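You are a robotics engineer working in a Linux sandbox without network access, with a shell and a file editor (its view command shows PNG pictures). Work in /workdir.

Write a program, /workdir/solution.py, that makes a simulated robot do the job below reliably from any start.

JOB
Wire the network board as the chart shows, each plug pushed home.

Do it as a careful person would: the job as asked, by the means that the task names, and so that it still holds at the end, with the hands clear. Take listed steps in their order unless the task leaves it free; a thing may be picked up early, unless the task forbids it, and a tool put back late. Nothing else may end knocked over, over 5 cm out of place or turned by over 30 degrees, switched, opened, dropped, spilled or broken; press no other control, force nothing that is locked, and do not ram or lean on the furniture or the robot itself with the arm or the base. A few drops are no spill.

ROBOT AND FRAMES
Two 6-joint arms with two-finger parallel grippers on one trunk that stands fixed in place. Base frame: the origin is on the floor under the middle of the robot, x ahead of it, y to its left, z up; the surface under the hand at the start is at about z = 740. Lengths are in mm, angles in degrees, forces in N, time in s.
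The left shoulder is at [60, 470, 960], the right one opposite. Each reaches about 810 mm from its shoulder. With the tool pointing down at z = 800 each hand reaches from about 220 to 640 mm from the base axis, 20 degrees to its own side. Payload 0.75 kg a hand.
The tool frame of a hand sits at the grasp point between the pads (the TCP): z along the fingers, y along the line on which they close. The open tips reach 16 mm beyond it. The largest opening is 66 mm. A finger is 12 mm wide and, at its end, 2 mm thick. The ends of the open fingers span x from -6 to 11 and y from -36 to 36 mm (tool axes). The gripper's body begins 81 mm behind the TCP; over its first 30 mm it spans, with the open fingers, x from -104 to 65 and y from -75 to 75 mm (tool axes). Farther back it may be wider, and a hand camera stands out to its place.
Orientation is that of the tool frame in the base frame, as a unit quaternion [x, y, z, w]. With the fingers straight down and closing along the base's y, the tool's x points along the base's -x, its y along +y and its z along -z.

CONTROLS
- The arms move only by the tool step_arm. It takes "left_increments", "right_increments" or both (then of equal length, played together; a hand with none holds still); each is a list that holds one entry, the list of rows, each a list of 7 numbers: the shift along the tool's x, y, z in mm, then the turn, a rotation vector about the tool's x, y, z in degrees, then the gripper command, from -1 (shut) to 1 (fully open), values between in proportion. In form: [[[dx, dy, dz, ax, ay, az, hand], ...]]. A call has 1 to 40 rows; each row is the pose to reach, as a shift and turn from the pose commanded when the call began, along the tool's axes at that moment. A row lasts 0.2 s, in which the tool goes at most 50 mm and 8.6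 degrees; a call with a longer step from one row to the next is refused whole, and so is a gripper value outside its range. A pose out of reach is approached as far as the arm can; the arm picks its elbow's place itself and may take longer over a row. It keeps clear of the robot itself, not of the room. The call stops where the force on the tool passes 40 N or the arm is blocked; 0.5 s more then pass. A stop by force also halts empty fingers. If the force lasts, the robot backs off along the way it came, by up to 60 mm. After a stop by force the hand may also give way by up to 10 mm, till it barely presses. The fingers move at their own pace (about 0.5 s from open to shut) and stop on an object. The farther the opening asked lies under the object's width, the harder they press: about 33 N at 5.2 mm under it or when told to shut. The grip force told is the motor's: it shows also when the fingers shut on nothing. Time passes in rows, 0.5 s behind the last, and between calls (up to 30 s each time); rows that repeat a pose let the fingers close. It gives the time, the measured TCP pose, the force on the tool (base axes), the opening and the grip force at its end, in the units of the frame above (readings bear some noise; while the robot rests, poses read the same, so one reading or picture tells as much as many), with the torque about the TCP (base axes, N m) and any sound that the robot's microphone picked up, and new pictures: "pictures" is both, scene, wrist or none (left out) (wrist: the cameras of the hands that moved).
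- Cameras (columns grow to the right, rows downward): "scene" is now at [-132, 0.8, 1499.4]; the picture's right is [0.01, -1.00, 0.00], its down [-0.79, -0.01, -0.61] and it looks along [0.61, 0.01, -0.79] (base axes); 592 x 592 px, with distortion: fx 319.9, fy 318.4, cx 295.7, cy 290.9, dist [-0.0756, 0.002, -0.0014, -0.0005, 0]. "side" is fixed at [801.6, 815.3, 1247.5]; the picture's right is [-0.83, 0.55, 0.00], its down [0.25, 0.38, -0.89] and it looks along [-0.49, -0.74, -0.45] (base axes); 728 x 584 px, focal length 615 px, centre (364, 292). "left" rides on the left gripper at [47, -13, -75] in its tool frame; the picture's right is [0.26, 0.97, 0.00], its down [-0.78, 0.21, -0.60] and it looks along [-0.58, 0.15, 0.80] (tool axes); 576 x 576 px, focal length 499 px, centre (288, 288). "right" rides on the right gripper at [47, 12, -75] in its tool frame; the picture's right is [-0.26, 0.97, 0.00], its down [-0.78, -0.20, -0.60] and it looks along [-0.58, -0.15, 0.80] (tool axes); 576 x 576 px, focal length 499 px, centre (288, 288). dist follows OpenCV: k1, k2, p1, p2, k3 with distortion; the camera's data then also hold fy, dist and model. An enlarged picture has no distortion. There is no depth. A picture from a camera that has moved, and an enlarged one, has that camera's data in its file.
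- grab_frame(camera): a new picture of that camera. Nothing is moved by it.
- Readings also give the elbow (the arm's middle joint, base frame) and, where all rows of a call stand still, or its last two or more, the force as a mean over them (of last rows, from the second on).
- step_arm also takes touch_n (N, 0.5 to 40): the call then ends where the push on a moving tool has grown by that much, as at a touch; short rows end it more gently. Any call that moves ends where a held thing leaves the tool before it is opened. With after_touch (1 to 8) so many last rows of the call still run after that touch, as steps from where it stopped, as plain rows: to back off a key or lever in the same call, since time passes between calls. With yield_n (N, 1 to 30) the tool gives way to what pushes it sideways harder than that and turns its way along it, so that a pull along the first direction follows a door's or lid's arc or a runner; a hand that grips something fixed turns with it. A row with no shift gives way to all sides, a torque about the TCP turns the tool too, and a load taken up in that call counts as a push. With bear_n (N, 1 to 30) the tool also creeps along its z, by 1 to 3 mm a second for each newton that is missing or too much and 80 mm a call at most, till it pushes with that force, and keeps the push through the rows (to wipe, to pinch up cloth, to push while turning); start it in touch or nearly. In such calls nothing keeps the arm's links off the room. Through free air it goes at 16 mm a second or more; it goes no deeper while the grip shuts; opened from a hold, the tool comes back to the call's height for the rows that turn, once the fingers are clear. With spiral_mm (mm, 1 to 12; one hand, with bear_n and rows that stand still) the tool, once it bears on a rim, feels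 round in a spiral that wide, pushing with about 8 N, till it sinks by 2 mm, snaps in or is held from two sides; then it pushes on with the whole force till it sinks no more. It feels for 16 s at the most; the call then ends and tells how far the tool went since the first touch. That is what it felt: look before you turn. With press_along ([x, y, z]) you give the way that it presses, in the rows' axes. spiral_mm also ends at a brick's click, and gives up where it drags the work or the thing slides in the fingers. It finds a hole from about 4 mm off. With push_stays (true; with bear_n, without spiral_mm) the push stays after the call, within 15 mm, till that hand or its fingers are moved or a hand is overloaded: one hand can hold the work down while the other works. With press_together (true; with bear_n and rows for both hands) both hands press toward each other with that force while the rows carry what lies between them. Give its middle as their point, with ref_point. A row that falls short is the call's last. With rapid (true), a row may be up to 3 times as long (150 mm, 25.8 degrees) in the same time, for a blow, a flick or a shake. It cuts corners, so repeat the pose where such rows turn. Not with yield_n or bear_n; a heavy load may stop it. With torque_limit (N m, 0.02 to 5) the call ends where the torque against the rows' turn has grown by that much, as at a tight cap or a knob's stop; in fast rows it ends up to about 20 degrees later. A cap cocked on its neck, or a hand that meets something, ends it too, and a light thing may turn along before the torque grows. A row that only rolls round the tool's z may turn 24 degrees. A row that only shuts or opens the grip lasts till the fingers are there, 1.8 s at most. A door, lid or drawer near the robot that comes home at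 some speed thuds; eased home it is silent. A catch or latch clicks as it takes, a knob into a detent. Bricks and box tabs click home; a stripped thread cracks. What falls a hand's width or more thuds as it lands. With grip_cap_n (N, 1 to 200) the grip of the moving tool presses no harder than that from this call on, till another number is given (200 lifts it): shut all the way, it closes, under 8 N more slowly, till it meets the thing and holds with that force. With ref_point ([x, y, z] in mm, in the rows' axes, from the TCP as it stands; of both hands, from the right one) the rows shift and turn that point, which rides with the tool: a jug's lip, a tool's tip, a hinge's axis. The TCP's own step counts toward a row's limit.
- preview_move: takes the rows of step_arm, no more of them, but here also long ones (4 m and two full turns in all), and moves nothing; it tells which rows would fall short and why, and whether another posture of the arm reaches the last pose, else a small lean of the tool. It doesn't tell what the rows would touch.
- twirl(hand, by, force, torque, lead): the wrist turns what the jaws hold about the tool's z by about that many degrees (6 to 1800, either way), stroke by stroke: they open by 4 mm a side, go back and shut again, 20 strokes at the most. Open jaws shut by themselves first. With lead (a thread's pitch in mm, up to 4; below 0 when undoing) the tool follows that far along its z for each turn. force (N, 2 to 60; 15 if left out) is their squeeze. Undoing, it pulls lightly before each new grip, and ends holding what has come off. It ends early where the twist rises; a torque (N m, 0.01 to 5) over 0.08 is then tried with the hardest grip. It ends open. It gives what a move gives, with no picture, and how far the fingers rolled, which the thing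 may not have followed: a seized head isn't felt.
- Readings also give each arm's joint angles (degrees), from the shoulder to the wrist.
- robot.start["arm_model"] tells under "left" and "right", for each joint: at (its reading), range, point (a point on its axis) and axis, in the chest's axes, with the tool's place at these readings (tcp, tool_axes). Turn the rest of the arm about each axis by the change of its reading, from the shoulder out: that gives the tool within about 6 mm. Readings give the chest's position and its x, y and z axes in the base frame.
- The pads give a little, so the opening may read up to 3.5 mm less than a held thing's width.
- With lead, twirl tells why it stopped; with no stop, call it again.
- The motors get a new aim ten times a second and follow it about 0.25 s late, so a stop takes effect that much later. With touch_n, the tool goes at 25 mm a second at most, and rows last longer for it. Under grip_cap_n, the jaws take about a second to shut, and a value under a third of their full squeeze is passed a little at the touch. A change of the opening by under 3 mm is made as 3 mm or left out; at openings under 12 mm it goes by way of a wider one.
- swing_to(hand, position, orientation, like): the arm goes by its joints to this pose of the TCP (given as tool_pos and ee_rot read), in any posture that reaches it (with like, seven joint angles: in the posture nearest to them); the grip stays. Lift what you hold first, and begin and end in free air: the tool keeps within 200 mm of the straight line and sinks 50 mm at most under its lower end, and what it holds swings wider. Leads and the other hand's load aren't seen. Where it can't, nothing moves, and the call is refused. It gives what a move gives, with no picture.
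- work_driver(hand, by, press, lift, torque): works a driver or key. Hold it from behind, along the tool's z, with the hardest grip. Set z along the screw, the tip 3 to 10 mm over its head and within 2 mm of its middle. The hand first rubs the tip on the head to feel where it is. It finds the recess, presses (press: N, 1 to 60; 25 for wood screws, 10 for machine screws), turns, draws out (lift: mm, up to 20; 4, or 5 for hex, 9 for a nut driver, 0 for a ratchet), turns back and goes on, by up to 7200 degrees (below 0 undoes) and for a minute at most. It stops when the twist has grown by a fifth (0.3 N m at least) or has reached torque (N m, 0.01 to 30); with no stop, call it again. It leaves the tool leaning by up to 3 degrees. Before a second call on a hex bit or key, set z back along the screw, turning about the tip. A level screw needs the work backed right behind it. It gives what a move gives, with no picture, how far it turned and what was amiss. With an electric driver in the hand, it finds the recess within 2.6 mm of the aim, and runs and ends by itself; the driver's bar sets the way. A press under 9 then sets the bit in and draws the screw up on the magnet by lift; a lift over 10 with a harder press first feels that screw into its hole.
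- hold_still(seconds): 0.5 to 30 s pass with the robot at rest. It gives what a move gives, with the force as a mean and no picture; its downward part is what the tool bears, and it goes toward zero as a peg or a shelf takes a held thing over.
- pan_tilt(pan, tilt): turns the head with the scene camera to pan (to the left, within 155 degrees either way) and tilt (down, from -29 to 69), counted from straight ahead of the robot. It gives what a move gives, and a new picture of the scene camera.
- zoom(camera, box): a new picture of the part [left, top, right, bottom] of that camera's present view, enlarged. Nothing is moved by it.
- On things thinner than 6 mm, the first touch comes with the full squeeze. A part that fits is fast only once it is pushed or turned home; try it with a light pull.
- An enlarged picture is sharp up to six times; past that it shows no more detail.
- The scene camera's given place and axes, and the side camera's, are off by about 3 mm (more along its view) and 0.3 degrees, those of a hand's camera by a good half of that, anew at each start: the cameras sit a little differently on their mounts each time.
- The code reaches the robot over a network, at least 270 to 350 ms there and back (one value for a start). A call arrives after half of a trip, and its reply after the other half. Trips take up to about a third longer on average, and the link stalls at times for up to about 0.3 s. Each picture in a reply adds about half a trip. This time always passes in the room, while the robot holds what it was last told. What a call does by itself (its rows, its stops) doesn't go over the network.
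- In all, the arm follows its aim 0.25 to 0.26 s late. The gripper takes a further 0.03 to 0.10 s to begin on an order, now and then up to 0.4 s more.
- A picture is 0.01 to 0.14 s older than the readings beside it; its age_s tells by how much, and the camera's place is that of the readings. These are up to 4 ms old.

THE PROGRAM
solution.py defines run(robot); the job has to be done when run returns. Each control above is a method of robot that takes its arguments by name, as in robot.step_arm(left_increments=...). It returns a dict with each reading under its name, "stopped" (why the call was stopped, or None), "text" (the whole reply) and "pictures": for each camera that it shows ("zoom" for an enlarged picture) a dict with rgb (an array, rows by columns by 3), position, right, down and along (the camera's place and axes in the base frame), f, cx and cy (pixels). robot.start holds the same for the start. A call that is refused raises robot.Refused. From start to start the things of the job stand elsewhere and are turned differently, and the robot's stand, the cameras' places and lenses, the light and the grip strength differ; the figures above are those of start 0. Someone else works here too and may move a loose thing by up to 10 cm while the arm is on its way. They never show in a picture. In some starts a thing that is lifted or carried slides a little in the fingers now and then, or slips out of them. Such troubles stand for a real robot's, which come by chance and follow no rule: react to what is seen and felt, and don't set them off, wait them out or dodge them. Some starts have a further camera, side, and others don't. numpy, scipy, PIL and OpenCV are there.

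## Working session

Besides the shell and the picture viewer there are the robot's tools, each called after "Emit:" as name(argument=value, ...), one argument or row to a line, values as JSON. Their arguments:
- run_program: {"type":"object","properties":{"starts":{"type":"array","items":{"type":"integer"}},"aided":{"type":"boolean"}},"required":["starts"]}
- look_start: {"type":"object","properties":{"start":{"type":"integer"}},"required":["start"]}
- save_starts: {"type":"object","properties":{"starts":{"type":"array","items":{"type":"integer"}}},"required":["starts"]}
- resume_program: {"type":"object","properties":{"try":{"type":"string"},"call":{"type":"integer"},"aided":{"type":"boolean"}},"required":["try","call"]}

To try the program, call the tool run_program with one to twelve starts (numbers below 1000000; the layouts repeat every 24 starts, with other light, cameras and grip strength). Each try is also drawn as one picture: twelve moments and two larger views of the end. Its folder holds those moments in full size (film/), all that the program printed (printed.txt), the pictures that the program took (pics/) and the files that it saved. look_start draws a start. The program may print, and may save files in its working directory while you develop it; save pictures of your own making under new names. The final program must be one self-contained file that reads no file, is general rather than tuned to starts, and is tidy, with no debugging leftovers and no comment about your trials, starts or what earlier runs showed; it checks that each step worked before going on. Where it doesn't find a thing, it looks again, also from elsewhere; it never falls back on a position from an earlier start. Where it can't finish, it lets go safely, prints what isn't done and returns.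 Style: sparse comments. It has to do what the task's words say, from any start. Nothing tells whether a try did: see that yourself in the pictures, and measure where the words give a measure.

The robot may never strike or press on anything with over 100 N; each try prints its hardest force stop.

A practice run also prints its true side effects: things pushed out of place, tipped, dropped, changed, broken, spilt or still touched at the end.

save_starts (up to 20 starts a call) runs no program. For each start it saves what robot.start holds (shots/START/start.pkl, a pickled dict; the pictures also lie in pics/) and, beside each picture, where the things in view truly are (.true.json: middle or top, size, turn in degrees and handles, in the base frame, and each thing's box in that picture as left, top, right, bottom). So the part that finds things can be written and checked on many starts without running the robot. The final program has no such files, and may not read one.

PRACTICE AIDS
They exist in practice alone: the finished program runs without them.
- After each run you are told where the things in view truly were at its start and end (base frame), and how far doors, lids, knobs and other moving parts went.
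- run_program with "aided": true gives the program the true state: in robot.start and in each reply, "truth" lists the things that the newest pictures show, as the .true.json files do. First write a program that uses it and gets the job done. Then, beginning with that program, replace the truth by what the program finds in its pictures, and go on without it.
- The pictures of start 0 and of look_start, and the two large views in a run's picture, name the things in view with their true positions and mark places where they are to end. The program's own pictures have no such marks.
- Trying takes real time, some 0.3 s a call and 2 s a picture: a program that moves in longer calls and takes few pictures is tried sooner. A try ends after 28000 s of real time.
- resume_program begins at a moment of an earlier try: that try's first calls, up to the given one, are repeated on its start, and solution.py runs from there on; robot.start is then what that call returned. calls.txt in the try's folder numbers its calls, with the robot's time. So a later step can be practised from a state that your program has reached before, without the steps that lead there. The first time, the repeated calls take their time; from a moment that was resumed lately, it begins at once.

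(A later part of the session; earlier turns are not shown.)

View /workdir/tmp/ov0.png

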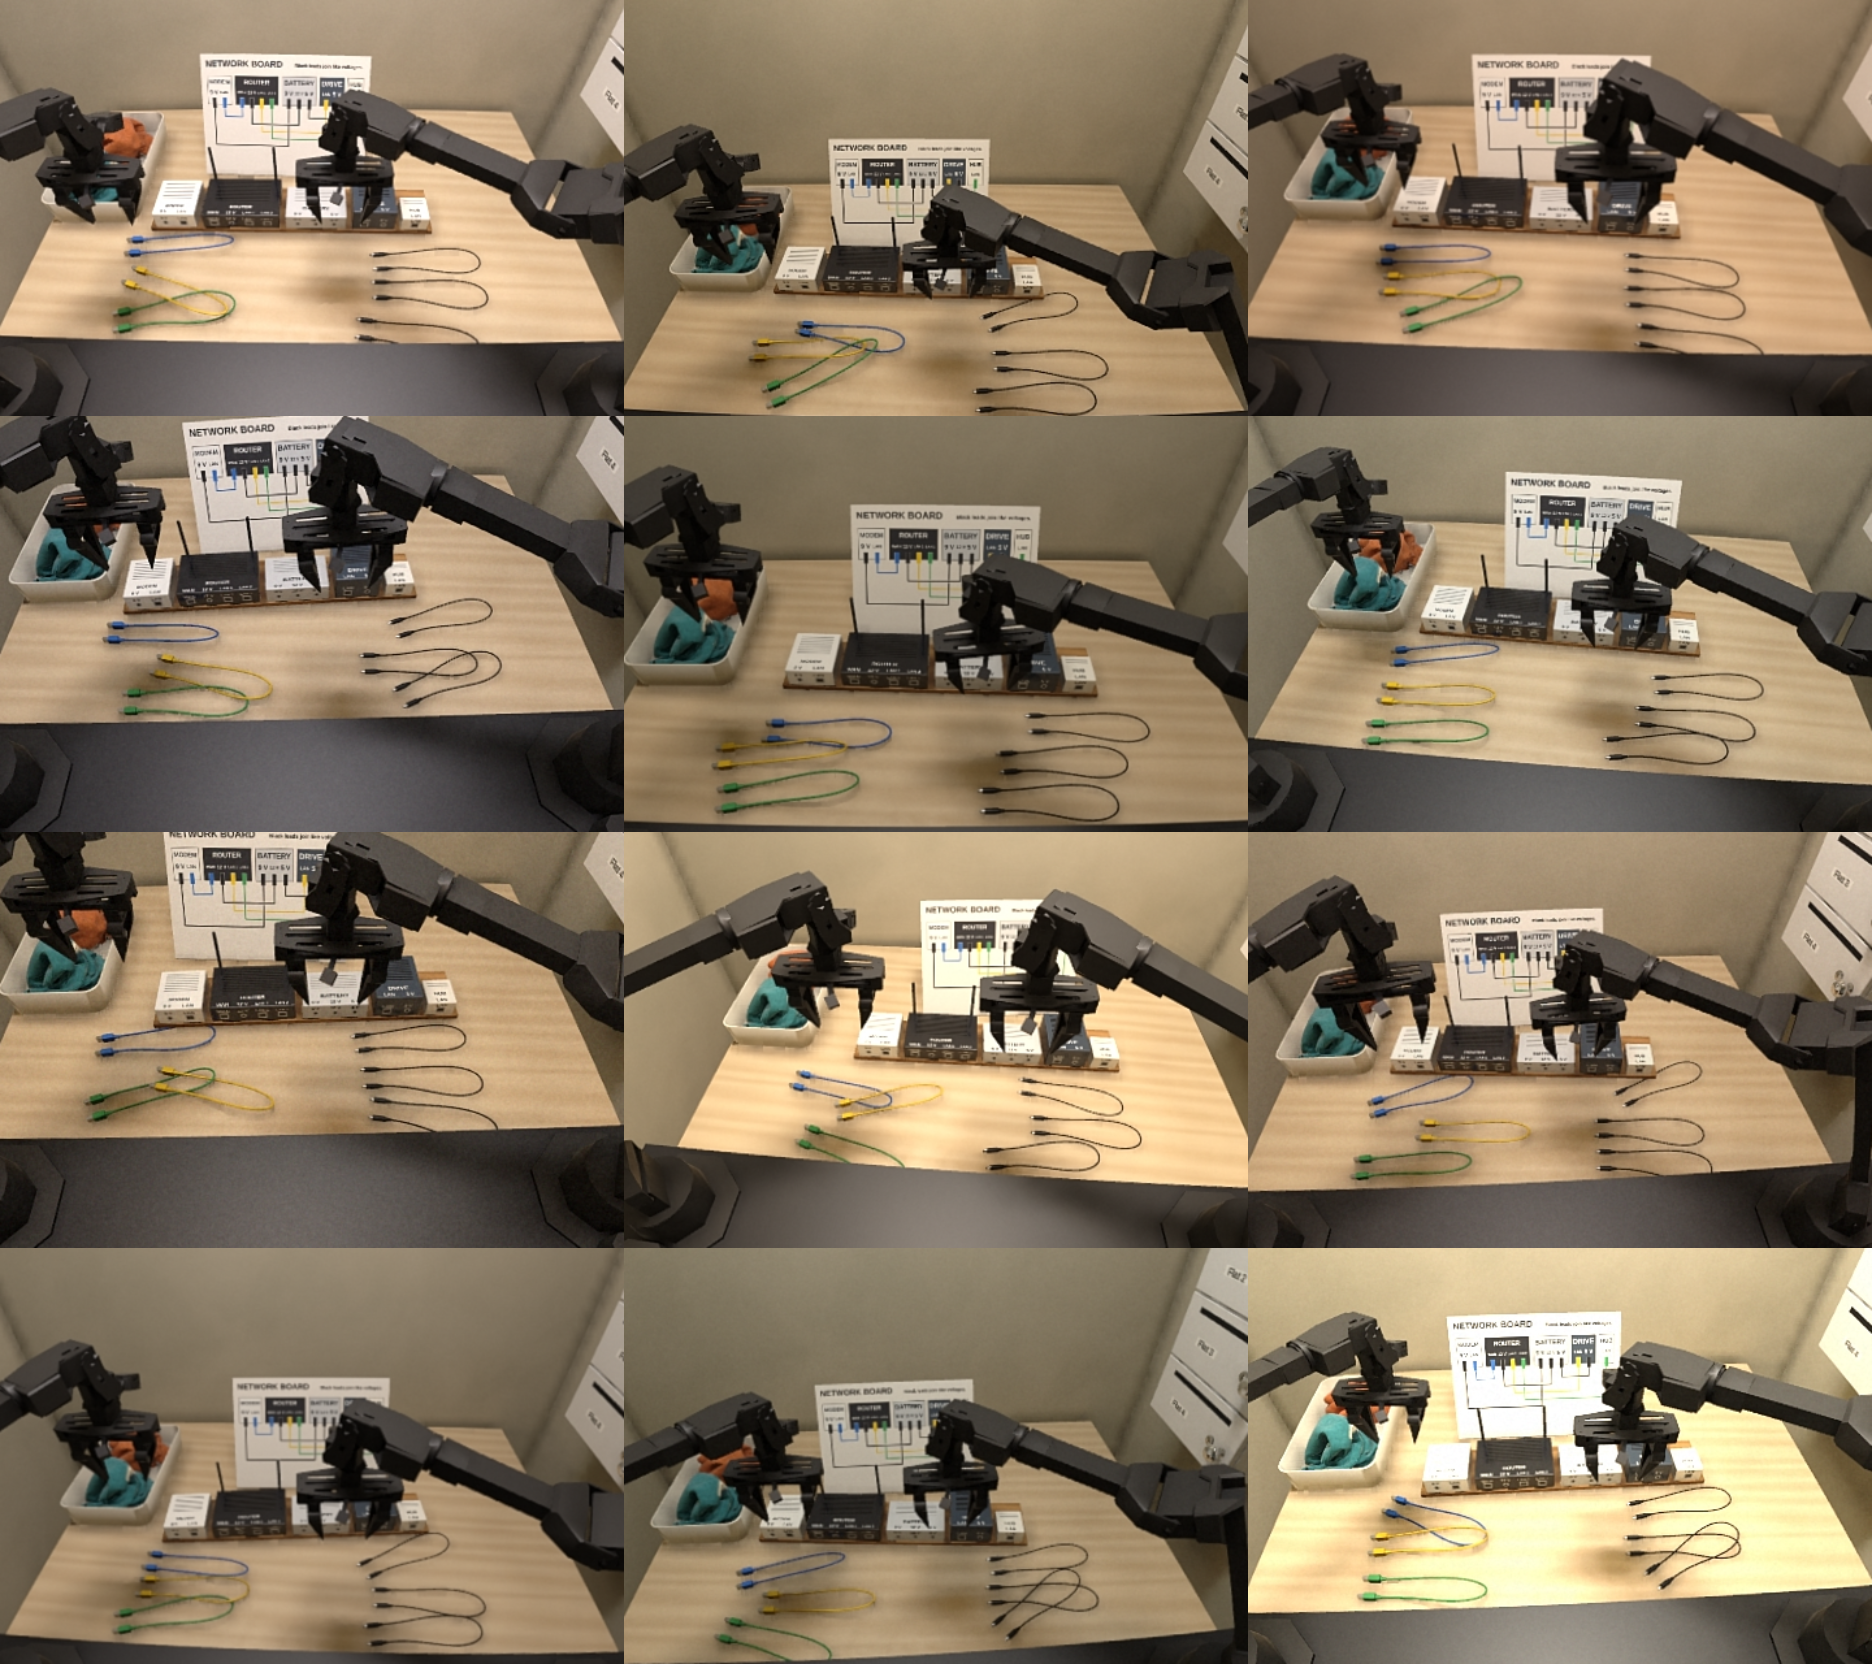

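View /workdir/tmp/ov1.png

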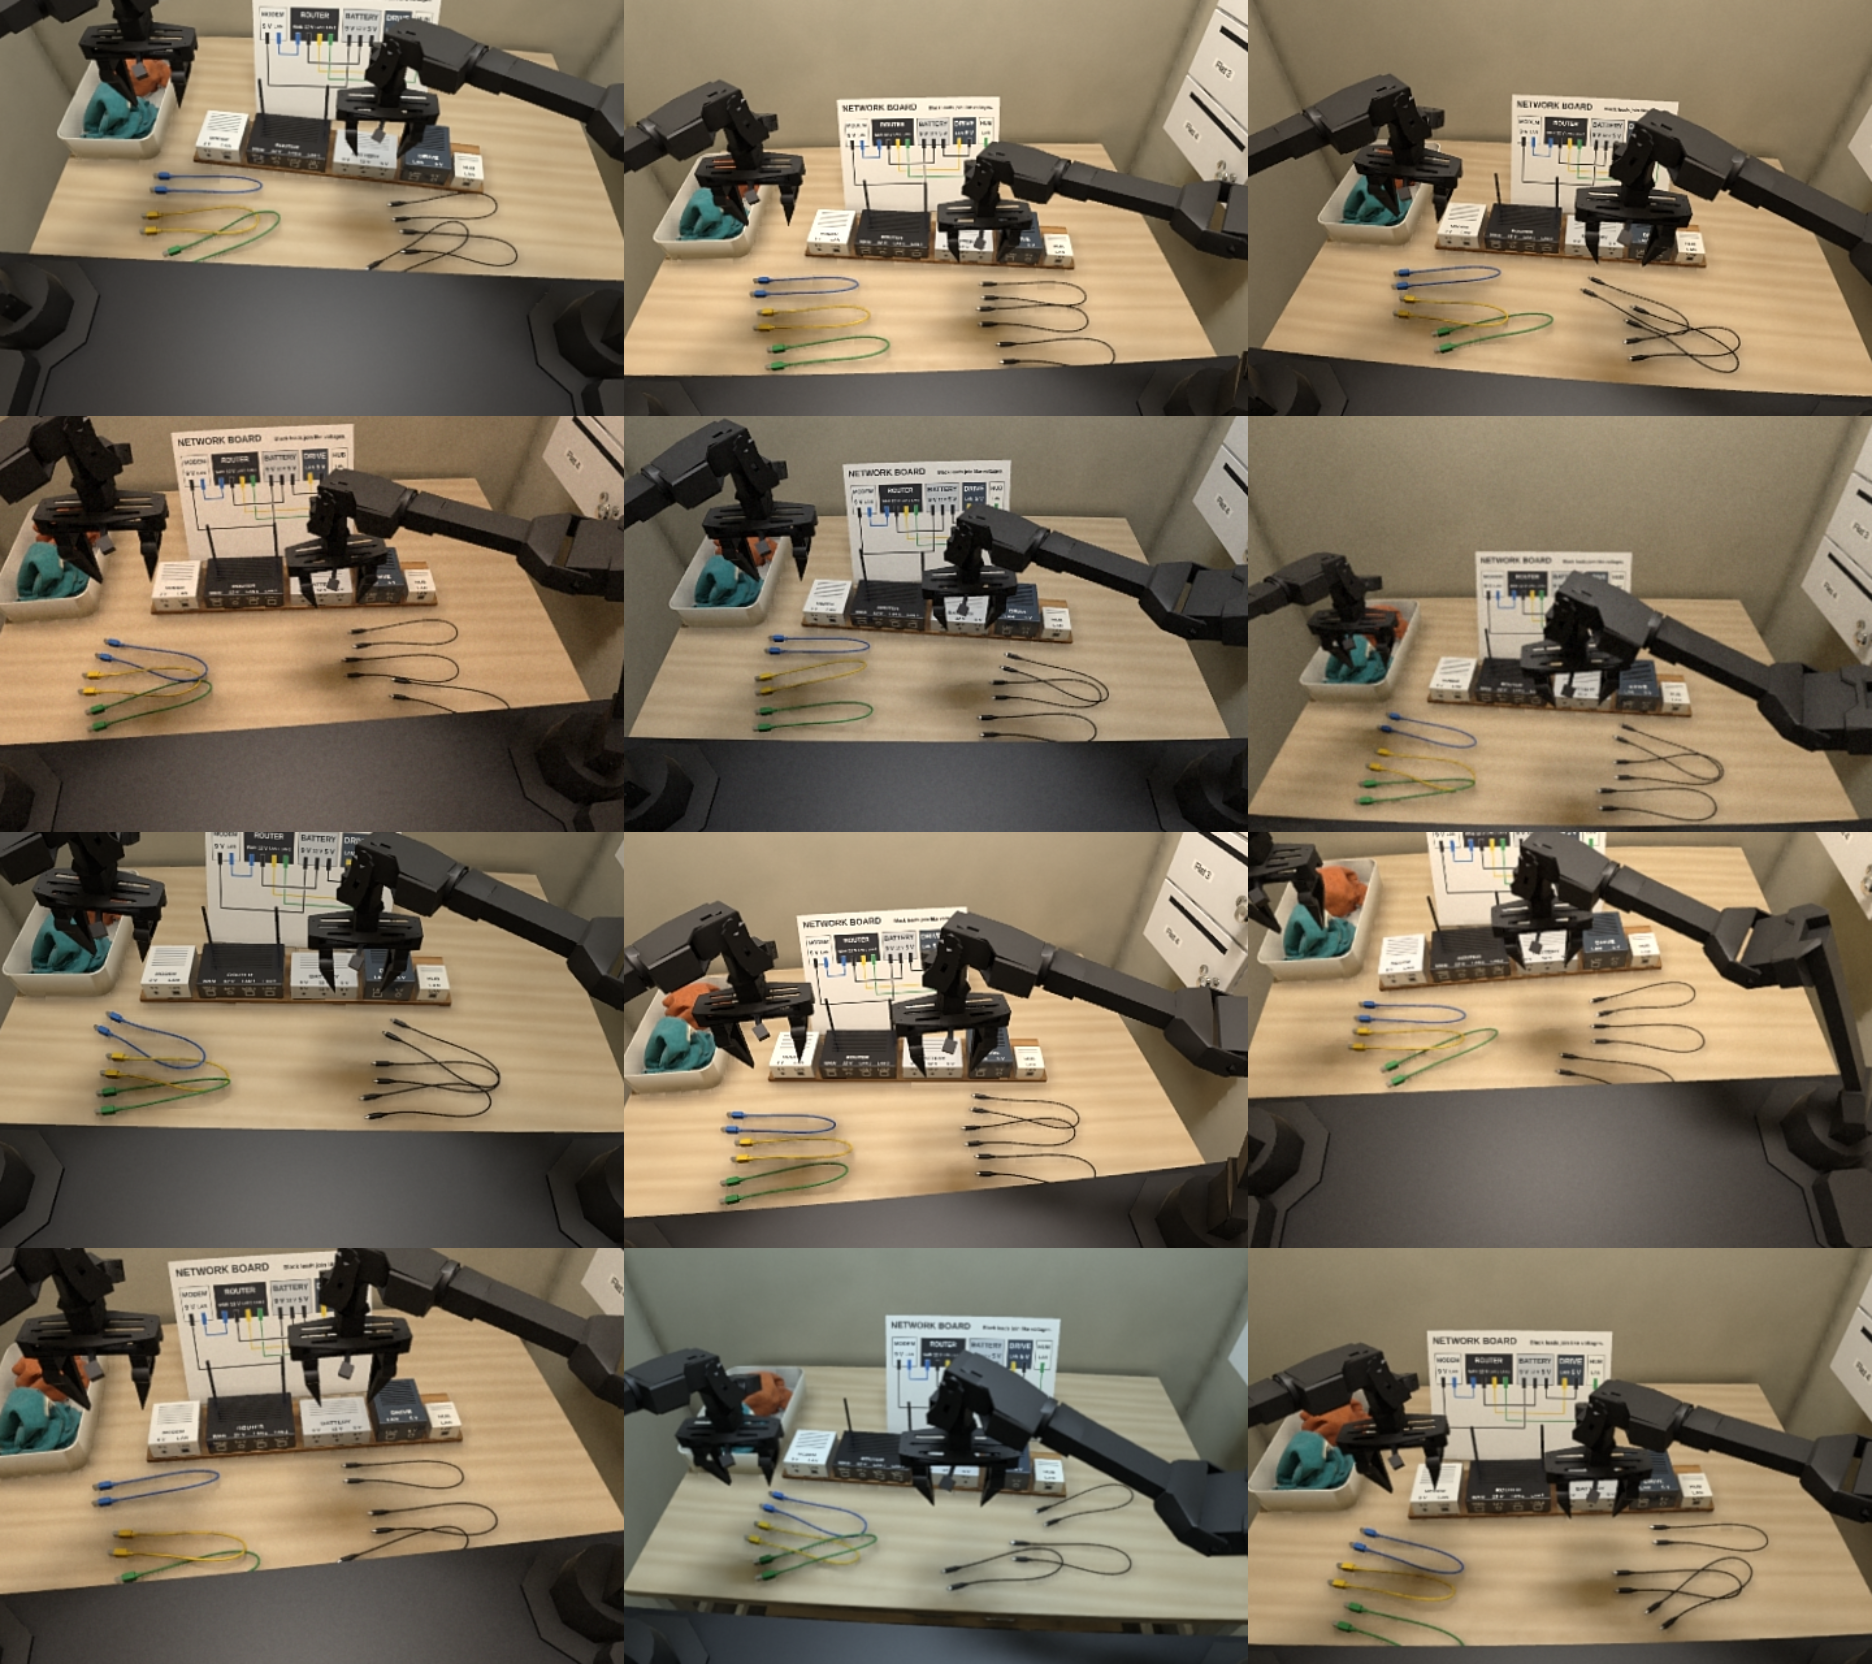

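```bash
cd /workdir
cat > solution.py <<'E'
import numpy as np, pickle, json
from scipy.spatial.transform import Rotation as Rot

def run(robot):
    s = robot.start
    print(json.dumps(s.get('truth'))[:200])
    down = [0, 1, 0, 0]
    r = robot.swing_to(hand='left', position=[300, 560, 1100], orientation=down)
    print(r['text'])
    r = robot.swing_to(hand='right', position=[300, -560, 1100], orientation=down)
    print(r['text'])
    r = robot.grab_frame(camera='scene')
    print(r.keys(), r['text'])
    print(json.dumps(r.get('truth')))
    for box in ([205,130,355,250],[170,215,270,315],[240,215,340,315],[300,215,400,315],[140,270,250,380],[330,270,440,380]):
        r = robot.zoom(camera='scene', box=box)
        print(r['text'], {k: (v if k != 'rgb' else v.shape) for k, v in r['pictures']['zoom'].items()})
    for box in ([380,420,500,520],[200,240,320,320]):
        r = robot.zoom(camera='side', box=box)
E
```

```text
(no output)
```

Emit:
run_program(
  starts=[0],
  aided=true,
)

```text
start 0: the program ran to its end; ended at 9 s after 11 calls; force stops 0; side effects: letter boxes door2 is still touched; picture: runs/003_start0/film.png
truly, at the start (base frame, mm): network board middle [573.0, 51.0, 815.0], turned -91.0 degrees; blue network lead middle [466.0, 281.0, 751.0]; network plug middle [435.0, 409.0, 747.0], turned 36.0 degrees; network plug middle [475.0, 414.0, 747.0], turned 30.0 degrees; yellow network lead middle [318.0, 265.0, 753.0]; network plug middle [348.0, 394.0, 747.0], turned 10.0 degrees; network plug middle [386.0, 380.0, 747.0], turned 1.0 degrees; green network lead middle [291.0, 258.0, 746.0]; network plug middle [242.0, 380.0, 748.0], turned 46.0 degrees; network plug middle [281.0, 391.0, 747.0], turned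 49.0 degrees; black power lead middle [337.0, -278.0, 743.0]; power plug middle [323.0, -148.0, 745.0], turned 0.0 degrees; power plug middle [363.0, -148.0, 745.0], turned 0.0 degrees; black power lead middle [227.0, -236.0, 742.0]; power plug middle [229.0, -105.0, 745.0], turned -7.0 degrees; power plug middle [269.0, -110.0, 745.0], turned -7.0 degrees
truly, at the end (base frame, mm): network board middle [573.0, 51.0, 815.0], turned -91.0 degrees; blue network lead middle [466.0, 281.0, 751.0]; network plug middle [435.0, 409.0, 747.0], turned 36.0 degrees; network plug middle [475.0, 414.0, 747.0], turned 30.0 degrees; yellow network lead middle [318.0, 265.0, 753.0]; network plug middle [348.0, 394.0, 747.0], turned 10.0 degrees; network plug middle [386.0, 380.0, 747.0], turned 1.0 degrees; green network lead middle [291.0, 258.0, 746.0]; network plug middle [242.0, 380.0, 748.0], turned 46.0 degrees; network plug middle [281.0, 391.0, 747.0], turned 49.0 degrees; black power lead middle [337.0, -278.0, 743.0]; power plug middle [323.0, -148.0, 745.0], turned 0.0 degrees; power plug middle [363.0, -148.0, 745.0], turned 0.0 degrees; black power lead middle [227.0, -236.0, 742.0]; power plug middle [229.0, -105.0, 745.0], turned -7.0 degrees; power plug middle [269.0, -110.0, 745.0], turned -7.0 degrees
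.0, 45.0], "yaw": 0.0, "tilt": 90, "foot_top_z": [738.0, 753.0]}, {"name": "black power lead", "centre": [227.0, -236.0, 742.0], "corners": [[188.0, -317.0, 741.0], [227.0, -328.0, 742.0], [266.0, -131.0, 745.0], [227.0, -126.0, 745.0]], "top_z": 745.0}, {"name": "power plug", "centre": [229.0, -105.0, 745.0], "size": [11.0, 11.0, 45.0], "yaw": -7.0, "tilt": 90, "foot_top_z": [738.0, 753.0]}, {"name": "power plug", "centre": [269.0, -110.0, 745.0], "size": [11.0, 11.0, 45.0], "yaw": -7.0, "tilt": 90, "foot_top_z": [738.0, 753.0]}]
3.86 times; it has an f, cx and cy of its own {'position': array([-1.3200e+02,  1.0000e+00,  1.4994e+03]), 'right': array([ 1.080e-02, -9.999e-01,  2.000e-04]), 'down': array([-0.7887, -0.0087, -0.6147]), 'along': array([ 0.6146,  0.0065, -0.7888]), 'f': 1233.5, 'cx': 358.1, 'cy': 694.3, 'age_s': 0.035, 'rgb': (592, 592, 3)}
5.81 times; it has an f, cx and cy of its own {'position': array([-1.3200e+02,  1.0000e+00,  1.4994e+03]), 'right': array([ 1.080e-02, -9.999e-01,  2.000e-04]), 'down': array([-0.7887, -0.0087, -0.6147]), 'along': array([ 0.6146,  0.0065, -0.7888]), 'f': 1857.2, 'cx': 740.9, 'cy': 449.1, 'age_s': 0.026, 'rgb': (592, 592, 3)}
5.86 times; it has an f, cx and cy of its own {'position': array([-1.3200e+02,  1.0000e+00,  1.4994e+03]), 'right': array([ 1.080e-02, -9.999e-01,  2.000e-04]), 'down': array([-0.7887, -0.0087, -0.6147]), 'along': array([ 0.6146,  0.0065, -0.7888]), 'f': 1876.2, 'cx': 329.5, 'cy': 449.5, 'age_s': 0.027, 'rgb': (592, 592, 3)}
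5.83 times; it has an f, cx and cy of its own {'position': array([-1.3200e+02,  1.0000e+00,  1.4994e+03]), 'right': array([ 1.080e-02, -9.999e-01,  2.000e-04]), 'down': array([-0.7887, -0.0087, -0.6147]), 'along': array([ 0.6146,  0.0065, -0.7888]), 'f': 1864.7, 'cx': -24.5, 'cy': 449.2, 'age_s': 0.018, 'rgb': (592, 592, 3)}
5.20 times; it has an f, cx and cy of its own {'position': array([-1.3200e+02,  1.0000e+00,  1.4994e+03]), 'right': array([ 1.080e-02, -9.999e-01,  2.000e-04]), 'down': array([-0.7887, -0.0087, -0.6147]), 'along': array([ 0.6146,  0.0065, -0.7888]), 'f': 1663.4, 'cx': 829.9, 'cy': 112.2, 'age_s': 0.043, 'rgb': (592, 592, 3)}
5.21 times; it has an f, cx and cy of its own {'position': array([-1.3200e+02,  1.0000e+00,  1.4994e+03]), 'right': array([ 1.080e-02, -9.999e-01,  2.000e-04]), 'down': array([-0.7887, -0.0087, -0.6147]), 'along': array([ 0.6146,  0.0065, -0.7888]), 'f': 1667.9, 'cx': -178.9, 'cy': 112.2, 'age_s': 0.034, 'rgb': (592, 592, 3)}
```

```bash
cd /workdir; ls runs/003_start0 runs/003_start0/pics; cat runs/003_start0/calls.txt; head -c 2500 runs/003_start0/printed.txt; cat > tmp/mont.py <<'E'
import sys, cv2, numpy as np
out=sys.argv[1]; nc=int(sys.argv[2]); sz=int(sys.argv[3]); fs=sys.argv[4:]
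ims=[]
for f in fs:
    im=cv2.imread(f); h,w=im.shape[:2]; k=sz/max(h,w)
    im=cv2.resize(im,None,fx=k,fy=k,interpolation=cv2.INTER_AREA)
    c=np.zeros((sz,sz,3),np.uint8); c[:im.shape[0],:im.shape[1]]=im[:sz,:sz]
    cv2.putText(c,f.split('/')[-1][:-4],(3,12),0,0.4,(0,0,255),1)
    ims.append(c)
while len(ims)%nc: ims.append(np.zeros_like(ims[0]))
cv2.imwrite(out,np.vstack([np.hstack(ims[i:i+nc]) for i in range(0,len(ims),nc)]))
E
python3 tmp/mont.py tmp/m.png 3 520 runs/003_start0/pics/*zoom*.png runs/003_start0/pics/00[1-9]_scene.png
```

```text
runs/003_start0:
calls.txt
film
film.png
pics
printed.txt
solution.py

runs/003_start0/pics:
000_left.json
000_left.png
000_right.json
000_right.png
000_scene.json
000_scene.png
000_side.json
000_side.png
003_scene.json
003_scene.png
004_zoom.json
004_zoom.png
005_zoom.json
005_zoom.png
006_zoom.json
006_zoom.png
007_zoom.json
007_zoom.png
008_zoom.json
008_zoom.png
009_zoom.json
009_zoom.png
010_zoom.json
010_zoom.png
011_zoom.json
011_zoom.png
1 1.9 s swing_to
2 4.4 s swing_to
3 4.7 s grab_frame
4 5.2 s zoom
5 5.7 s zoom
6 6.2 s zoom
7 6.7 s zoom
8 7.2 s zoom
9 7.7 s zoom
10 8.2 s zoom
11 8.7 s zoom
[{"name": "network board", "centre": [573.0, 51.0, 815.0], "size": [670.0, 140.0, 150.0], "yaw": -91.0, "tilt": 0, "foot_top_z": [740.0, 890.0]}, {"name": "blue network lead", "centre": [466.0, 281.0,
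time_s: 1.9
left_tool_pos: [300.7, 558.4, 1091.1]
left_ee_rot: [0.001, 1.0, -0.005, -0.012]
left_force: [1.3, -0.3, -2.3]
left_ft_torque: [-0.01, -0.07, 0.08]
left_opening: 65.9
left_gripper_force: 0.1
left_joint angles: [-20.2, -18.2, 0.0, 103.0, 0.1, 96.8, -20.3]
left_elbow: [25.0, 457.0, 1264.0]
right_tool_pos: [348.8, -44.4, 972.9]
right_ee_rot: [-0.003, 1.0, -0.009, -0.006]
right_force: [1.6, 3.0, 0.5]
right_ft_torque: [-0.04, 0.02, 0.0]
right_opening: 65.9
right_gripper_force: 0.1
right_joint angles: [55.8, 34.5, 0.0, 55.8, 0.0, 91.0, 55.4]
right_elbow: [183.1, -289.0, 1174.0]
chest position: [-0.0, 0.0, 960.2]
chest axes: [[1.0, 0.0, 0.0], [0.0, 1.0, 0.0], [0.0, 0.0, 1.0]]
head pan, tilt: [0.6, 52.1]
time_s: 4.4
left_tool_pos: [300.4, 558.8, 1091.8]
left_ee_rot: [0.001, 1.0, -0.005, -0.011]
left_force: [0.0, -0.7, -2.3]
left_ft_torque: [0.04, -0.07, 0.1]
left_opening: 65.9
left_gripper_force: 0.1
left_joint angles: [-20.3, -18.2, 0.0, 102.9, 0.1, 96.8, -20.5]
left_elbow: [25.0, 457.0, 1264.0]
right_tool_pos: [306.4, -550.5, 1096.0]
right_ee_rot: [-0.028, 1.0, 0.006, -0.006]
right_force: [6.9, 4.7, 2.4]
right_ft_torque: [-0.69, 0.2, 0.58]
right_opening: 65.9
right_gripper_force: 0.1
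right_joint angles: [-18.4, -18.0, 0.0, 101.8, 0.4, 97.0, -21.6]
right_elbow: [26.1, -458.9, 1264.1]
chest position: [0.1, 0.2, 960.2]
chest axes: [[1.0, -0.0001, -0.0001], [0.0001, 1.0, -0.0002], [0.0001, 0.0002, 1.0]]
head pan, tilt: [0.6, 52.1]
dict_keys(['stopped', 'text', 'taken', 'truth', 'pictures']) taken
[{"name": "network board", "centre": [573.0, 51.0, 815.0], "size": [670.0, 140.0, 150.0], "yaw": -91.0, "tilt": 0, "foot_top_z": [740.0, 890.0]}, {"name": "blue network lead", "centre": [466.0, 281.0, 751.0], "corners": [[438.0, 388.0, 748.0], [455.0, 189.0, 764.0], [484.0, 189.0, 747.0], [477.0, 392.0, 747.0]], "top_z": 769.0}, {"name": "network plug", "centre": [435.0, 409.0, 747.0], "size": [15.0, 13.0, 48.0], "yaw": 36.0, "tilt": 90, "foot_top_z": [740.0, 755.0]}, {"name": "network plug", "centre": [475.0, 414.0, 747.0], "size": [15.0, 13.0, 48.0], "yaw": 30.0, "tilt": 90, "foot_top_z": [740.0, 755.0]}, {"name": "yellow network lead", "centre": [318.0, 265.0, 753.0], "corners": [[268.0, 187.0, 768.0], [294.0, 176.0, 749.0], [378.0, 360.0, 747.0], [340.0, 373.0, 
```

View /workdir/tmp/m.png

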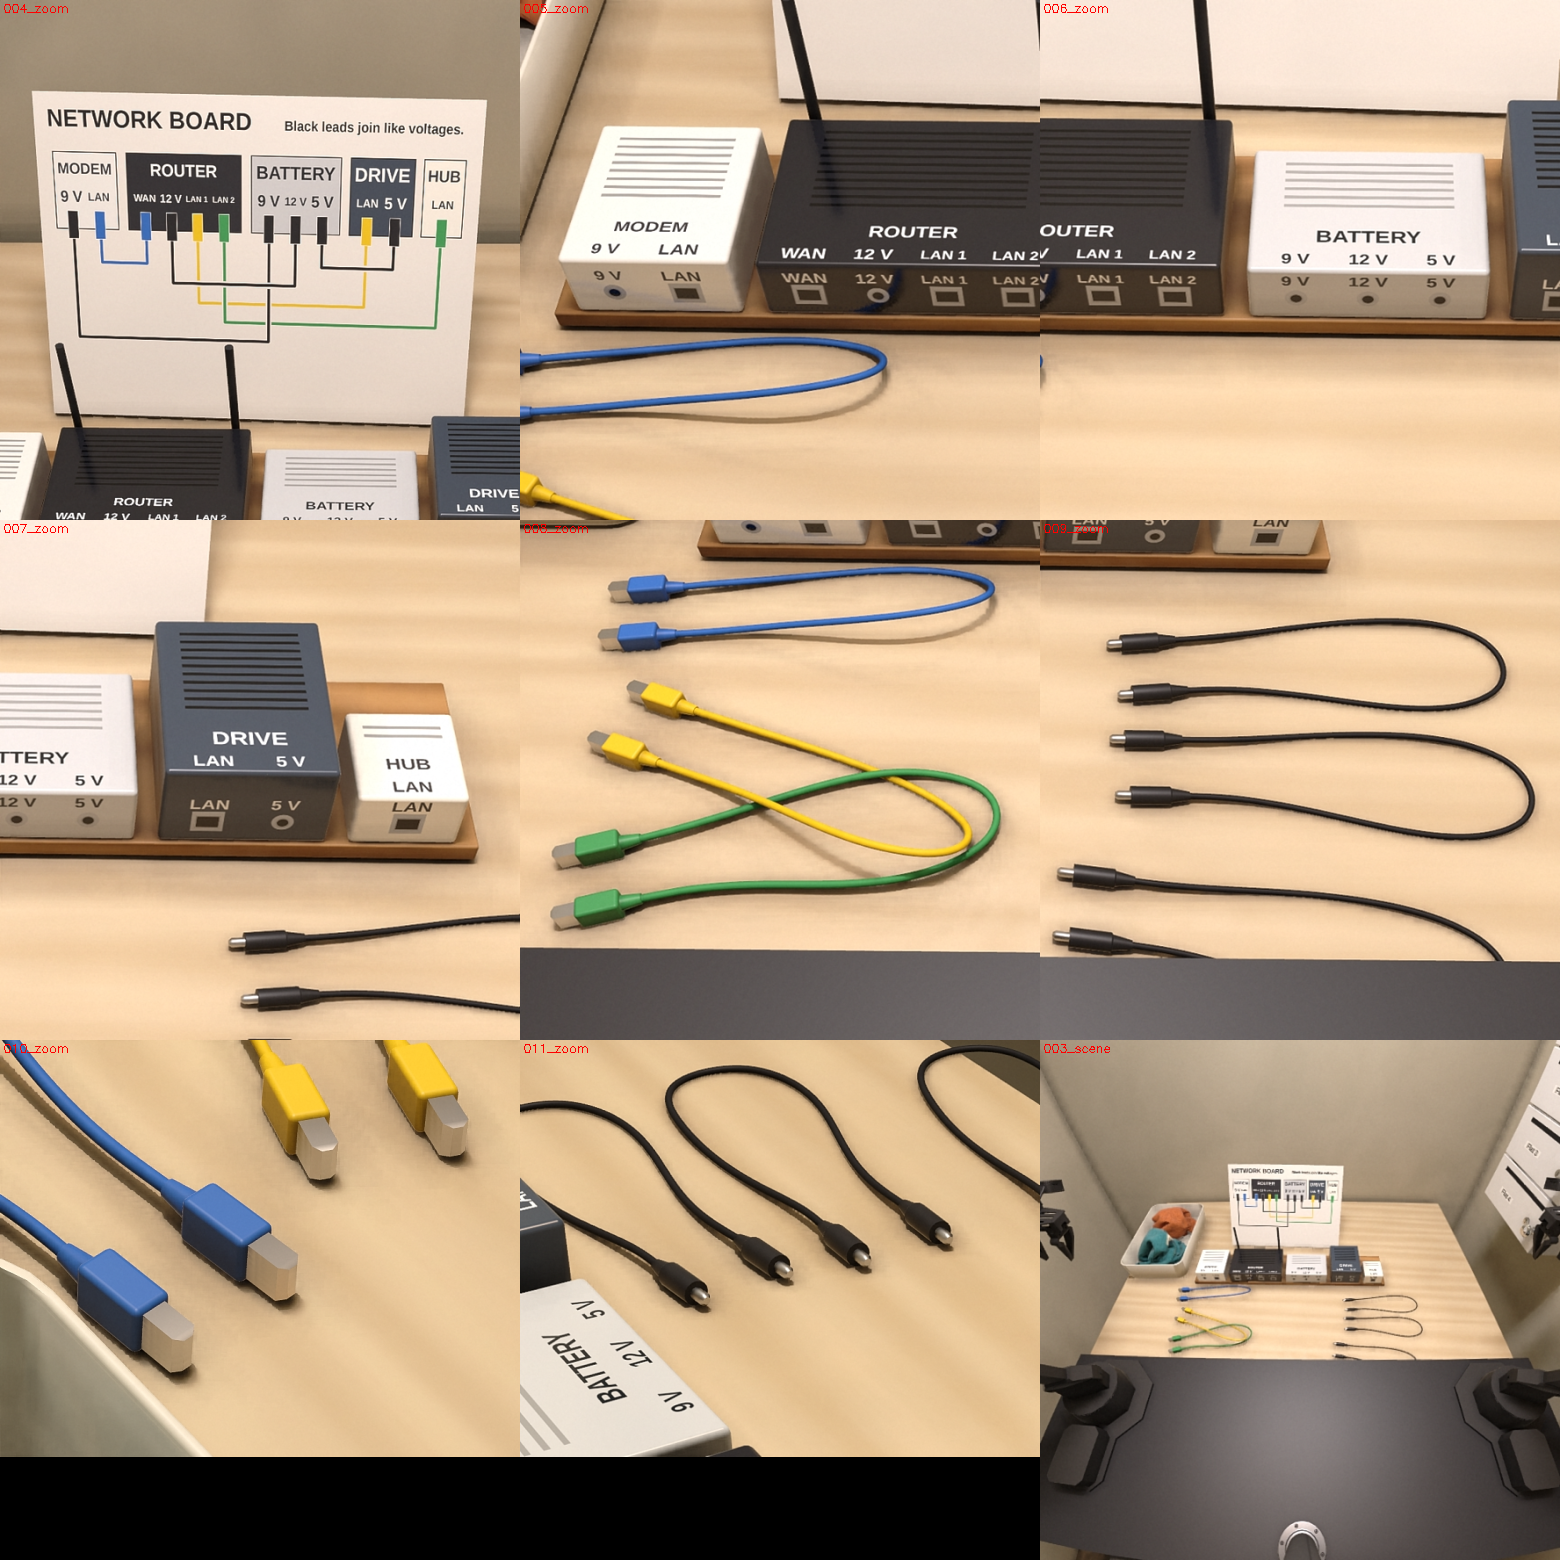

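```bash
cd /workdir
mkdir -p dev; cat > dev/base0.py <<'E'
import numpy as np, pickle, json, time, os
from scipy.spatial.transform import Rotation as Rot

class Rec:
    def __init__(s, robot):
        s.r = robot; s.log = []; s.start = robot.start; s.Refused = robot.Refused; s.last = robot.start; s.n = 0
        s.keep('start', {}, robot.start)
    def keep(s, name, kw, r):
        d = {k: v for k, v in r.items() if k != 'pictures'}
        d['pictures'] = {c: {k: v for k, v in p.items() if k != 'rgb'} for c, p in (r.get('pictures') or {}).items()}
        s.log.append((s.n, name, kw, d))
    def __getattr__(s, name):
        f = getattr(s.r, name)
        def g(**kw):
            s.n += 1
            r = f(**kw)
            s.keep(name, kw, r)
            if 'left_tool_pos' in r: s.last = r
            return r
        return g
    def save(s):
        pickle.dump(s.log, open('log.pkl', 'wb'))

def pose(rb, h):
    return np.array(rb.last[h + '_tool_pos'], float), Rot.from_quat(rb.last[h + '_ee_rot']).as_matrix()

def aim(yaw, pitch, roll=0):
    return (Rot.from_euler('z', yaw, degrees=True) * Rot.from_euler('x', roll, degrees=True) * Rot.from_euler('y', 180 - pitch, degrees=True)).as_matrix()

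GR = {'left': 1., 'right': 1.}
def move(rb, h, p, R=None, grip=None, v=40, w=8, hold=0, **kw):
    p0, R0 = pose(rb, h)
    if grip is not None: GR[h] = grip
    d = R0.T @ (np.asarray(p, float) - p0)
    a = np.zeros(3) if R is None else Rot.from_matrix(R0.T @ R).as_rotvec(degrees=True)
    n = int(min(40, max(1, np.ceil(np.linalg.norm(d) / v), np.ceil(np.linalg.norm(a) / w))))
    rows = [[*(d * k / n).tolist(), *(a * k / n).tolist(), GR[h]] for k in range(1, n + 1)]
    rows += [rows[-1]] * hold
    r = rb.step_arm(**{h + '_increments': [rows]}, **kw)
    if r['stopped']: print('STOP', rb.n, r['stopped'])
    return r
def show(rb, h, tag=''):
    r = rb.last
    print(rb.n, tag, r['time_s'], r[h + '_tool_pos'], r[h + '_ee_rot'], 'F', r[h + '_force'], 'op', r[h + '_opening'], r[h+'_gripper_force'], r[h + '_joint angles'])
def run(robot):
    rb = Rec(robot)
    t = time.time()
    try: main(rb)
    finally:
        rb.save(); print('real', time.time() - t)
E
cat > dev/e1.py <<'E'
def main(rb):
    move(rb,'right',[330,-300,950],aim(0,30)); show(rb,'right')
    h='left'
    move(rb,h,[380,340,900],aim(0,30)); show(rb,h)
    for p,y,pt in [([420,340,830],0,30),([450,340,800],0,30),([450,300,800],0,30),([450,250,800],0,30),([450,200,800],0,30),([450,150,800],0,30),([450,100,800],0,30),([420,50,820],0,30),([350,150,900],-20,30),([400,200,950],0,10),([400,300,850],-30,30)]:
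        move(rb,h,p,aim(y,pt),pictures='wrist'); show(rb,h,str(p))
    move(rb,h,[435,380,810],aim(90,30),pictures='wrist'); show(rb,h)
    for g in (0.3,-0.3,-1,1):
        move(rb,h,pose(rb,h)[0],grip=g,pictures='wrist'); show(rb,h)
    move(rb,h,[330,400,950],aim(0,30)); show(rb,h)
    h='right'
    for p,y,pt in [([420,-250,830],0,30),([450,-250,800],0,30),([450,-200,800],0,30),([450,-150,800],0,30),([450,-100,800],0,30),([450,-50,800],0,30),([450,-10,800],0,30),([380,20,820],10,30),([350,-150,900],20,30),([400,-150,950],0,10),([400,-250,850],30,30)]:
        move(rb,h,p,aim(y,pt),pictures='wrist'); show(rb,h,str(p))
    move(rb,h,[363,-170,810],aim(90,30),pictures='wrist'); show(rb,h)
    for g in (0.3,-0.3,-1,1):
        move(rb,h,pose(rb,h)[0],grip=g,pictures='wrist'); show(rb,h)
    move(rb,h,[450,-150,810],aim(0,30)); show(rb,h)
    R=pose(rb,h)[1]
    for ax in (1,2,0):
        for s in [1]*6+[-1]*10:
            d=np.zeros(3); d[ax]=s
            move(rb,h,pose(rb,h)[0]+d); show(rb,h,str(d))
E
cat dev/base0.py dev/e1.py > solution.py
```

```text
(no output)
```

Emit:
run_program(
  starts=[0],
)

```text
start 0: the program ran to its end; ended at 113 s after 84 calls; force stops 0; side effects: none; picture: runs/004_start0/film.png
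truly, at the start (base frame, mm): network board middle [573.0, 51.0, 815.0], turned -91.0 degrees; blue network lead middle [466.0, 281.0, 751.0]; network plug middle [435.0, 409.0, 747.0], turned 36.0 degrees; network plug middle [475.0, 414.0, 747.0], turned 30.0 degrees; yellow network lead middle [318.0, 265.0, 753.0]; network plug middle [348.0, 394.0, 747.0], turned 10.0 degrees; network plug middle [386.0, 380.0, 747.0], turned 1.0 degrees; green network lead middle [291.0, 258.0, 746.0]; network plug middle [242.0, 380.0, 748.0], turned 46.0 degrees; network plug middle [281.0, 391.0, 747.0], turned 49.0 degrees; black power lead middle [337.0, -278.0, 743.0]; power plug middle [323.0, -148.0, 745.0], turned 0.0 degrees; power plug middle [363.0, -148.0, 745.0], turned 0.0 degrees; black power lead middle [227.0, -236.0, 742.0]; power plug middle [229.0, -105.0, 745.0], turned -7.0 degrees; power plug middle [269.0, -110.0, 745.0], turned -7.0 degrees
truly, at the end (base frame, mm): network board middle [573.0, 51.0, 815.0], turned -91.0 degrees; blue network lead middle [466.0, 281.0, 751.0]; network plug middle [435.0, 409.0, 747.0], turned 36.0 degrees; network plug middle [475.0, 414.0, 747.0], turned 30.0 degrees; yellow network lead middle [318.0, 265.0, 753.0]; network plug middle [348.0, 394.0, 747.0], turned 10.0 degrees; network plug middle [386.0, 380.0, 747.0], turned 1.0 degrees; green network lead middle [291.0, 258.0, 746.0]; network plug middle [242.0, 380.0, 748.0], turned 46.0 degrees; network plug middle [281.0, 391.0, 747.0], turned 49.0 degrees; black power lead middle [337.0, -278.0, 743.0]; power plug middle [323.0, -148.0, 745.0], turned 0.0 degrees; power plug middle [363.0, -148.0, 745.0], turned 0.0 degrees; black power lead middle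 [227.0, -236.0, 742.0]; power plug middle [229.0, -105.0, 745.0], turned -7.0 degrees; power plug middle [269.0, -110.0, 745.0], turned -7.0 degrees
66, 0.0, 0.257] F [-1.0, 0.3, 2.0] op 65.7 0.1 [47.9, 32.2, 0.0, 100.0, -41.2, 33.8, 79.6]
69 [1. 0. 0.] 97.7 [449.4, -149.2, 806.2] [-0.002, 0.967, 0.0, 0.256] F [-2.6, -3.6, 0.7] op 65.7 0.1 [47.9, 32.3, 0.0, 100.0, -41.2, 33.8, 79.6]
70 [1. 0. 0.] 98.7 [449.4, -149.4, 805.8] [-0.002, 0.967, 0.0, 0.255] F [-3.5, -3.6, 1.5] op 65.7 0.0 [47.8, 32.4, 0.0, 99.9, -41.1, 33.9, 79.5]
71 [1. 0. 0.] 99.7 [449.6, -149.5, 805.6] [-0.002, 0.967, 0.0, 0.255] F [-3.5, -3.0, 1.0] op 65.7 0.0 [47.8, 32.4, 0.0, 99.9, -41.0, 33.9, 79.4]
72 [1. 0. 0.] 100.8 [450.5, -149.9, 805.8] [-0.002, 0.967, -0.001, 0.255] F [-4.9, -4.9, 1.7] op 65.7 0.1 [47.7, 32.5, 0.0, 99.7, -40.8, 34.0, 79.1]
73 [1. 0. 0.] 101.8 [451.4, -149.8, 805.7] [-0.002, 0.967, -0.001, 0.255] F [-4.5, -4.4, 1.3] op 65.7 0.0 [47.6, 32.6, 0.0, 99.5, -40.8, 34.0, 78.9]
74 [1. 0. 0.] 102.8 [452.2, -149.9, 805.8] [-0.002, 0.967, -0.002, 0.255] F [-4.7, -3.2, 0.7] op 65.7 0.1 [47.5, 32.6, 0.0, 99.4, -40.6, 34.1, 78.6]
75 [-1.  0.  0.] 103.8 [452.9, -150.3, 806.3] [-0.002, 0.967, -0.002, 0.255] F [-3.6, -1.7, 2.1] op 65.7 0.1 [47.4, 32.6, 0.0, 99.3, -40.5, 34.1, 78.4]
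76 [-1.  0.  0.] 104.9 [453.2, -150.3, 806.5] [-0.002, 0.967, -0.002, 0.255] F [-0.8, -0.6, 2.1] op 65.7 0.0 [47.4, 32.6, 0.0, 99.3, -40.6, 34.1, 78.4]
77 [-1.  0.  0.] 105.9 [453.2, -150.3, 806.4] [-0.001, 0.967, -0.002, 0.255] F [0.0, -1.6, 1.4] op 65.7 0.1 [47.4, 32.6, 0.0, 99.3, -40.6, 34.1, 78.6]
78 [-1.  0.  0.] 106.9 [453.4, -150.3, 806.4] [0.0, 0.967, -0.002, 0.255] F [0.1, -1.3, -0.1] op 65.7 0.1 [47.4, 32.6, 0.0, 99.3, -40.7, 34.1, 78.8]
79 [-1.  0.  0.] 107.9 [453.4, -150.2, 806.4] [0.001, 0.966, -0.001, 0.257] F [2.1, 2.4, 0.8] op 65.7 0.0 [47.4, 32.6, 0.0, 99.3, -41.0, 34.0, 79.2]
80 [-1.  0.  0.] 109.0 [452.7, -151.5, 805.2] [0.002, 0.967, -0.002, 0.256] F [2.3, 2.9, 1.0] op 65.7 0.0 [47.4, 32.7, 0.0, 99.6, -41.1, 33.9, 79.5]
81 [-1.  0.  0.] 110.0 [452.5, -151.6, 805.1] [0.002, 0.967, -0.002, 0.256] F [2.4, 1.6, 0.0] op 65.7 0.0 [47.4, 32.7, 0.0, 99.7, -41.1, 33.9, 79.5]
82 [-1.  0.  0.] 111.0 [450.7, -151.7, 803.8] [0.002, 0.967, -0.003, 0.255] F [3.2, 2.5, -0.2] op 65.7 0.2 [47.6, 32.7, 0.0, 99.9, -41.4, 33.9, 80.0]
83 [-1.  0.  0.] 112.0 [449.3, -152.9, 802.2] [0.002, 0.967, -0.004, 0.255] F [4.3, 2.1, -0.6] op 65.7 0.0 [47.6, 32.6, 0.0, 100.3, -41.6, 33.8, 80.2]
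84 [-1.  0.  0.] 113.0 [448.8, -153.3, 801.8] [0.001, 0.967, -0.004, 0.254] F [4.2, 2.5, -0.9] op 65.7 0.1 [47.6, 32.6, 0.0, 100.4, -41.6, 33.8, 80.2]
real 76.27508783340454
```

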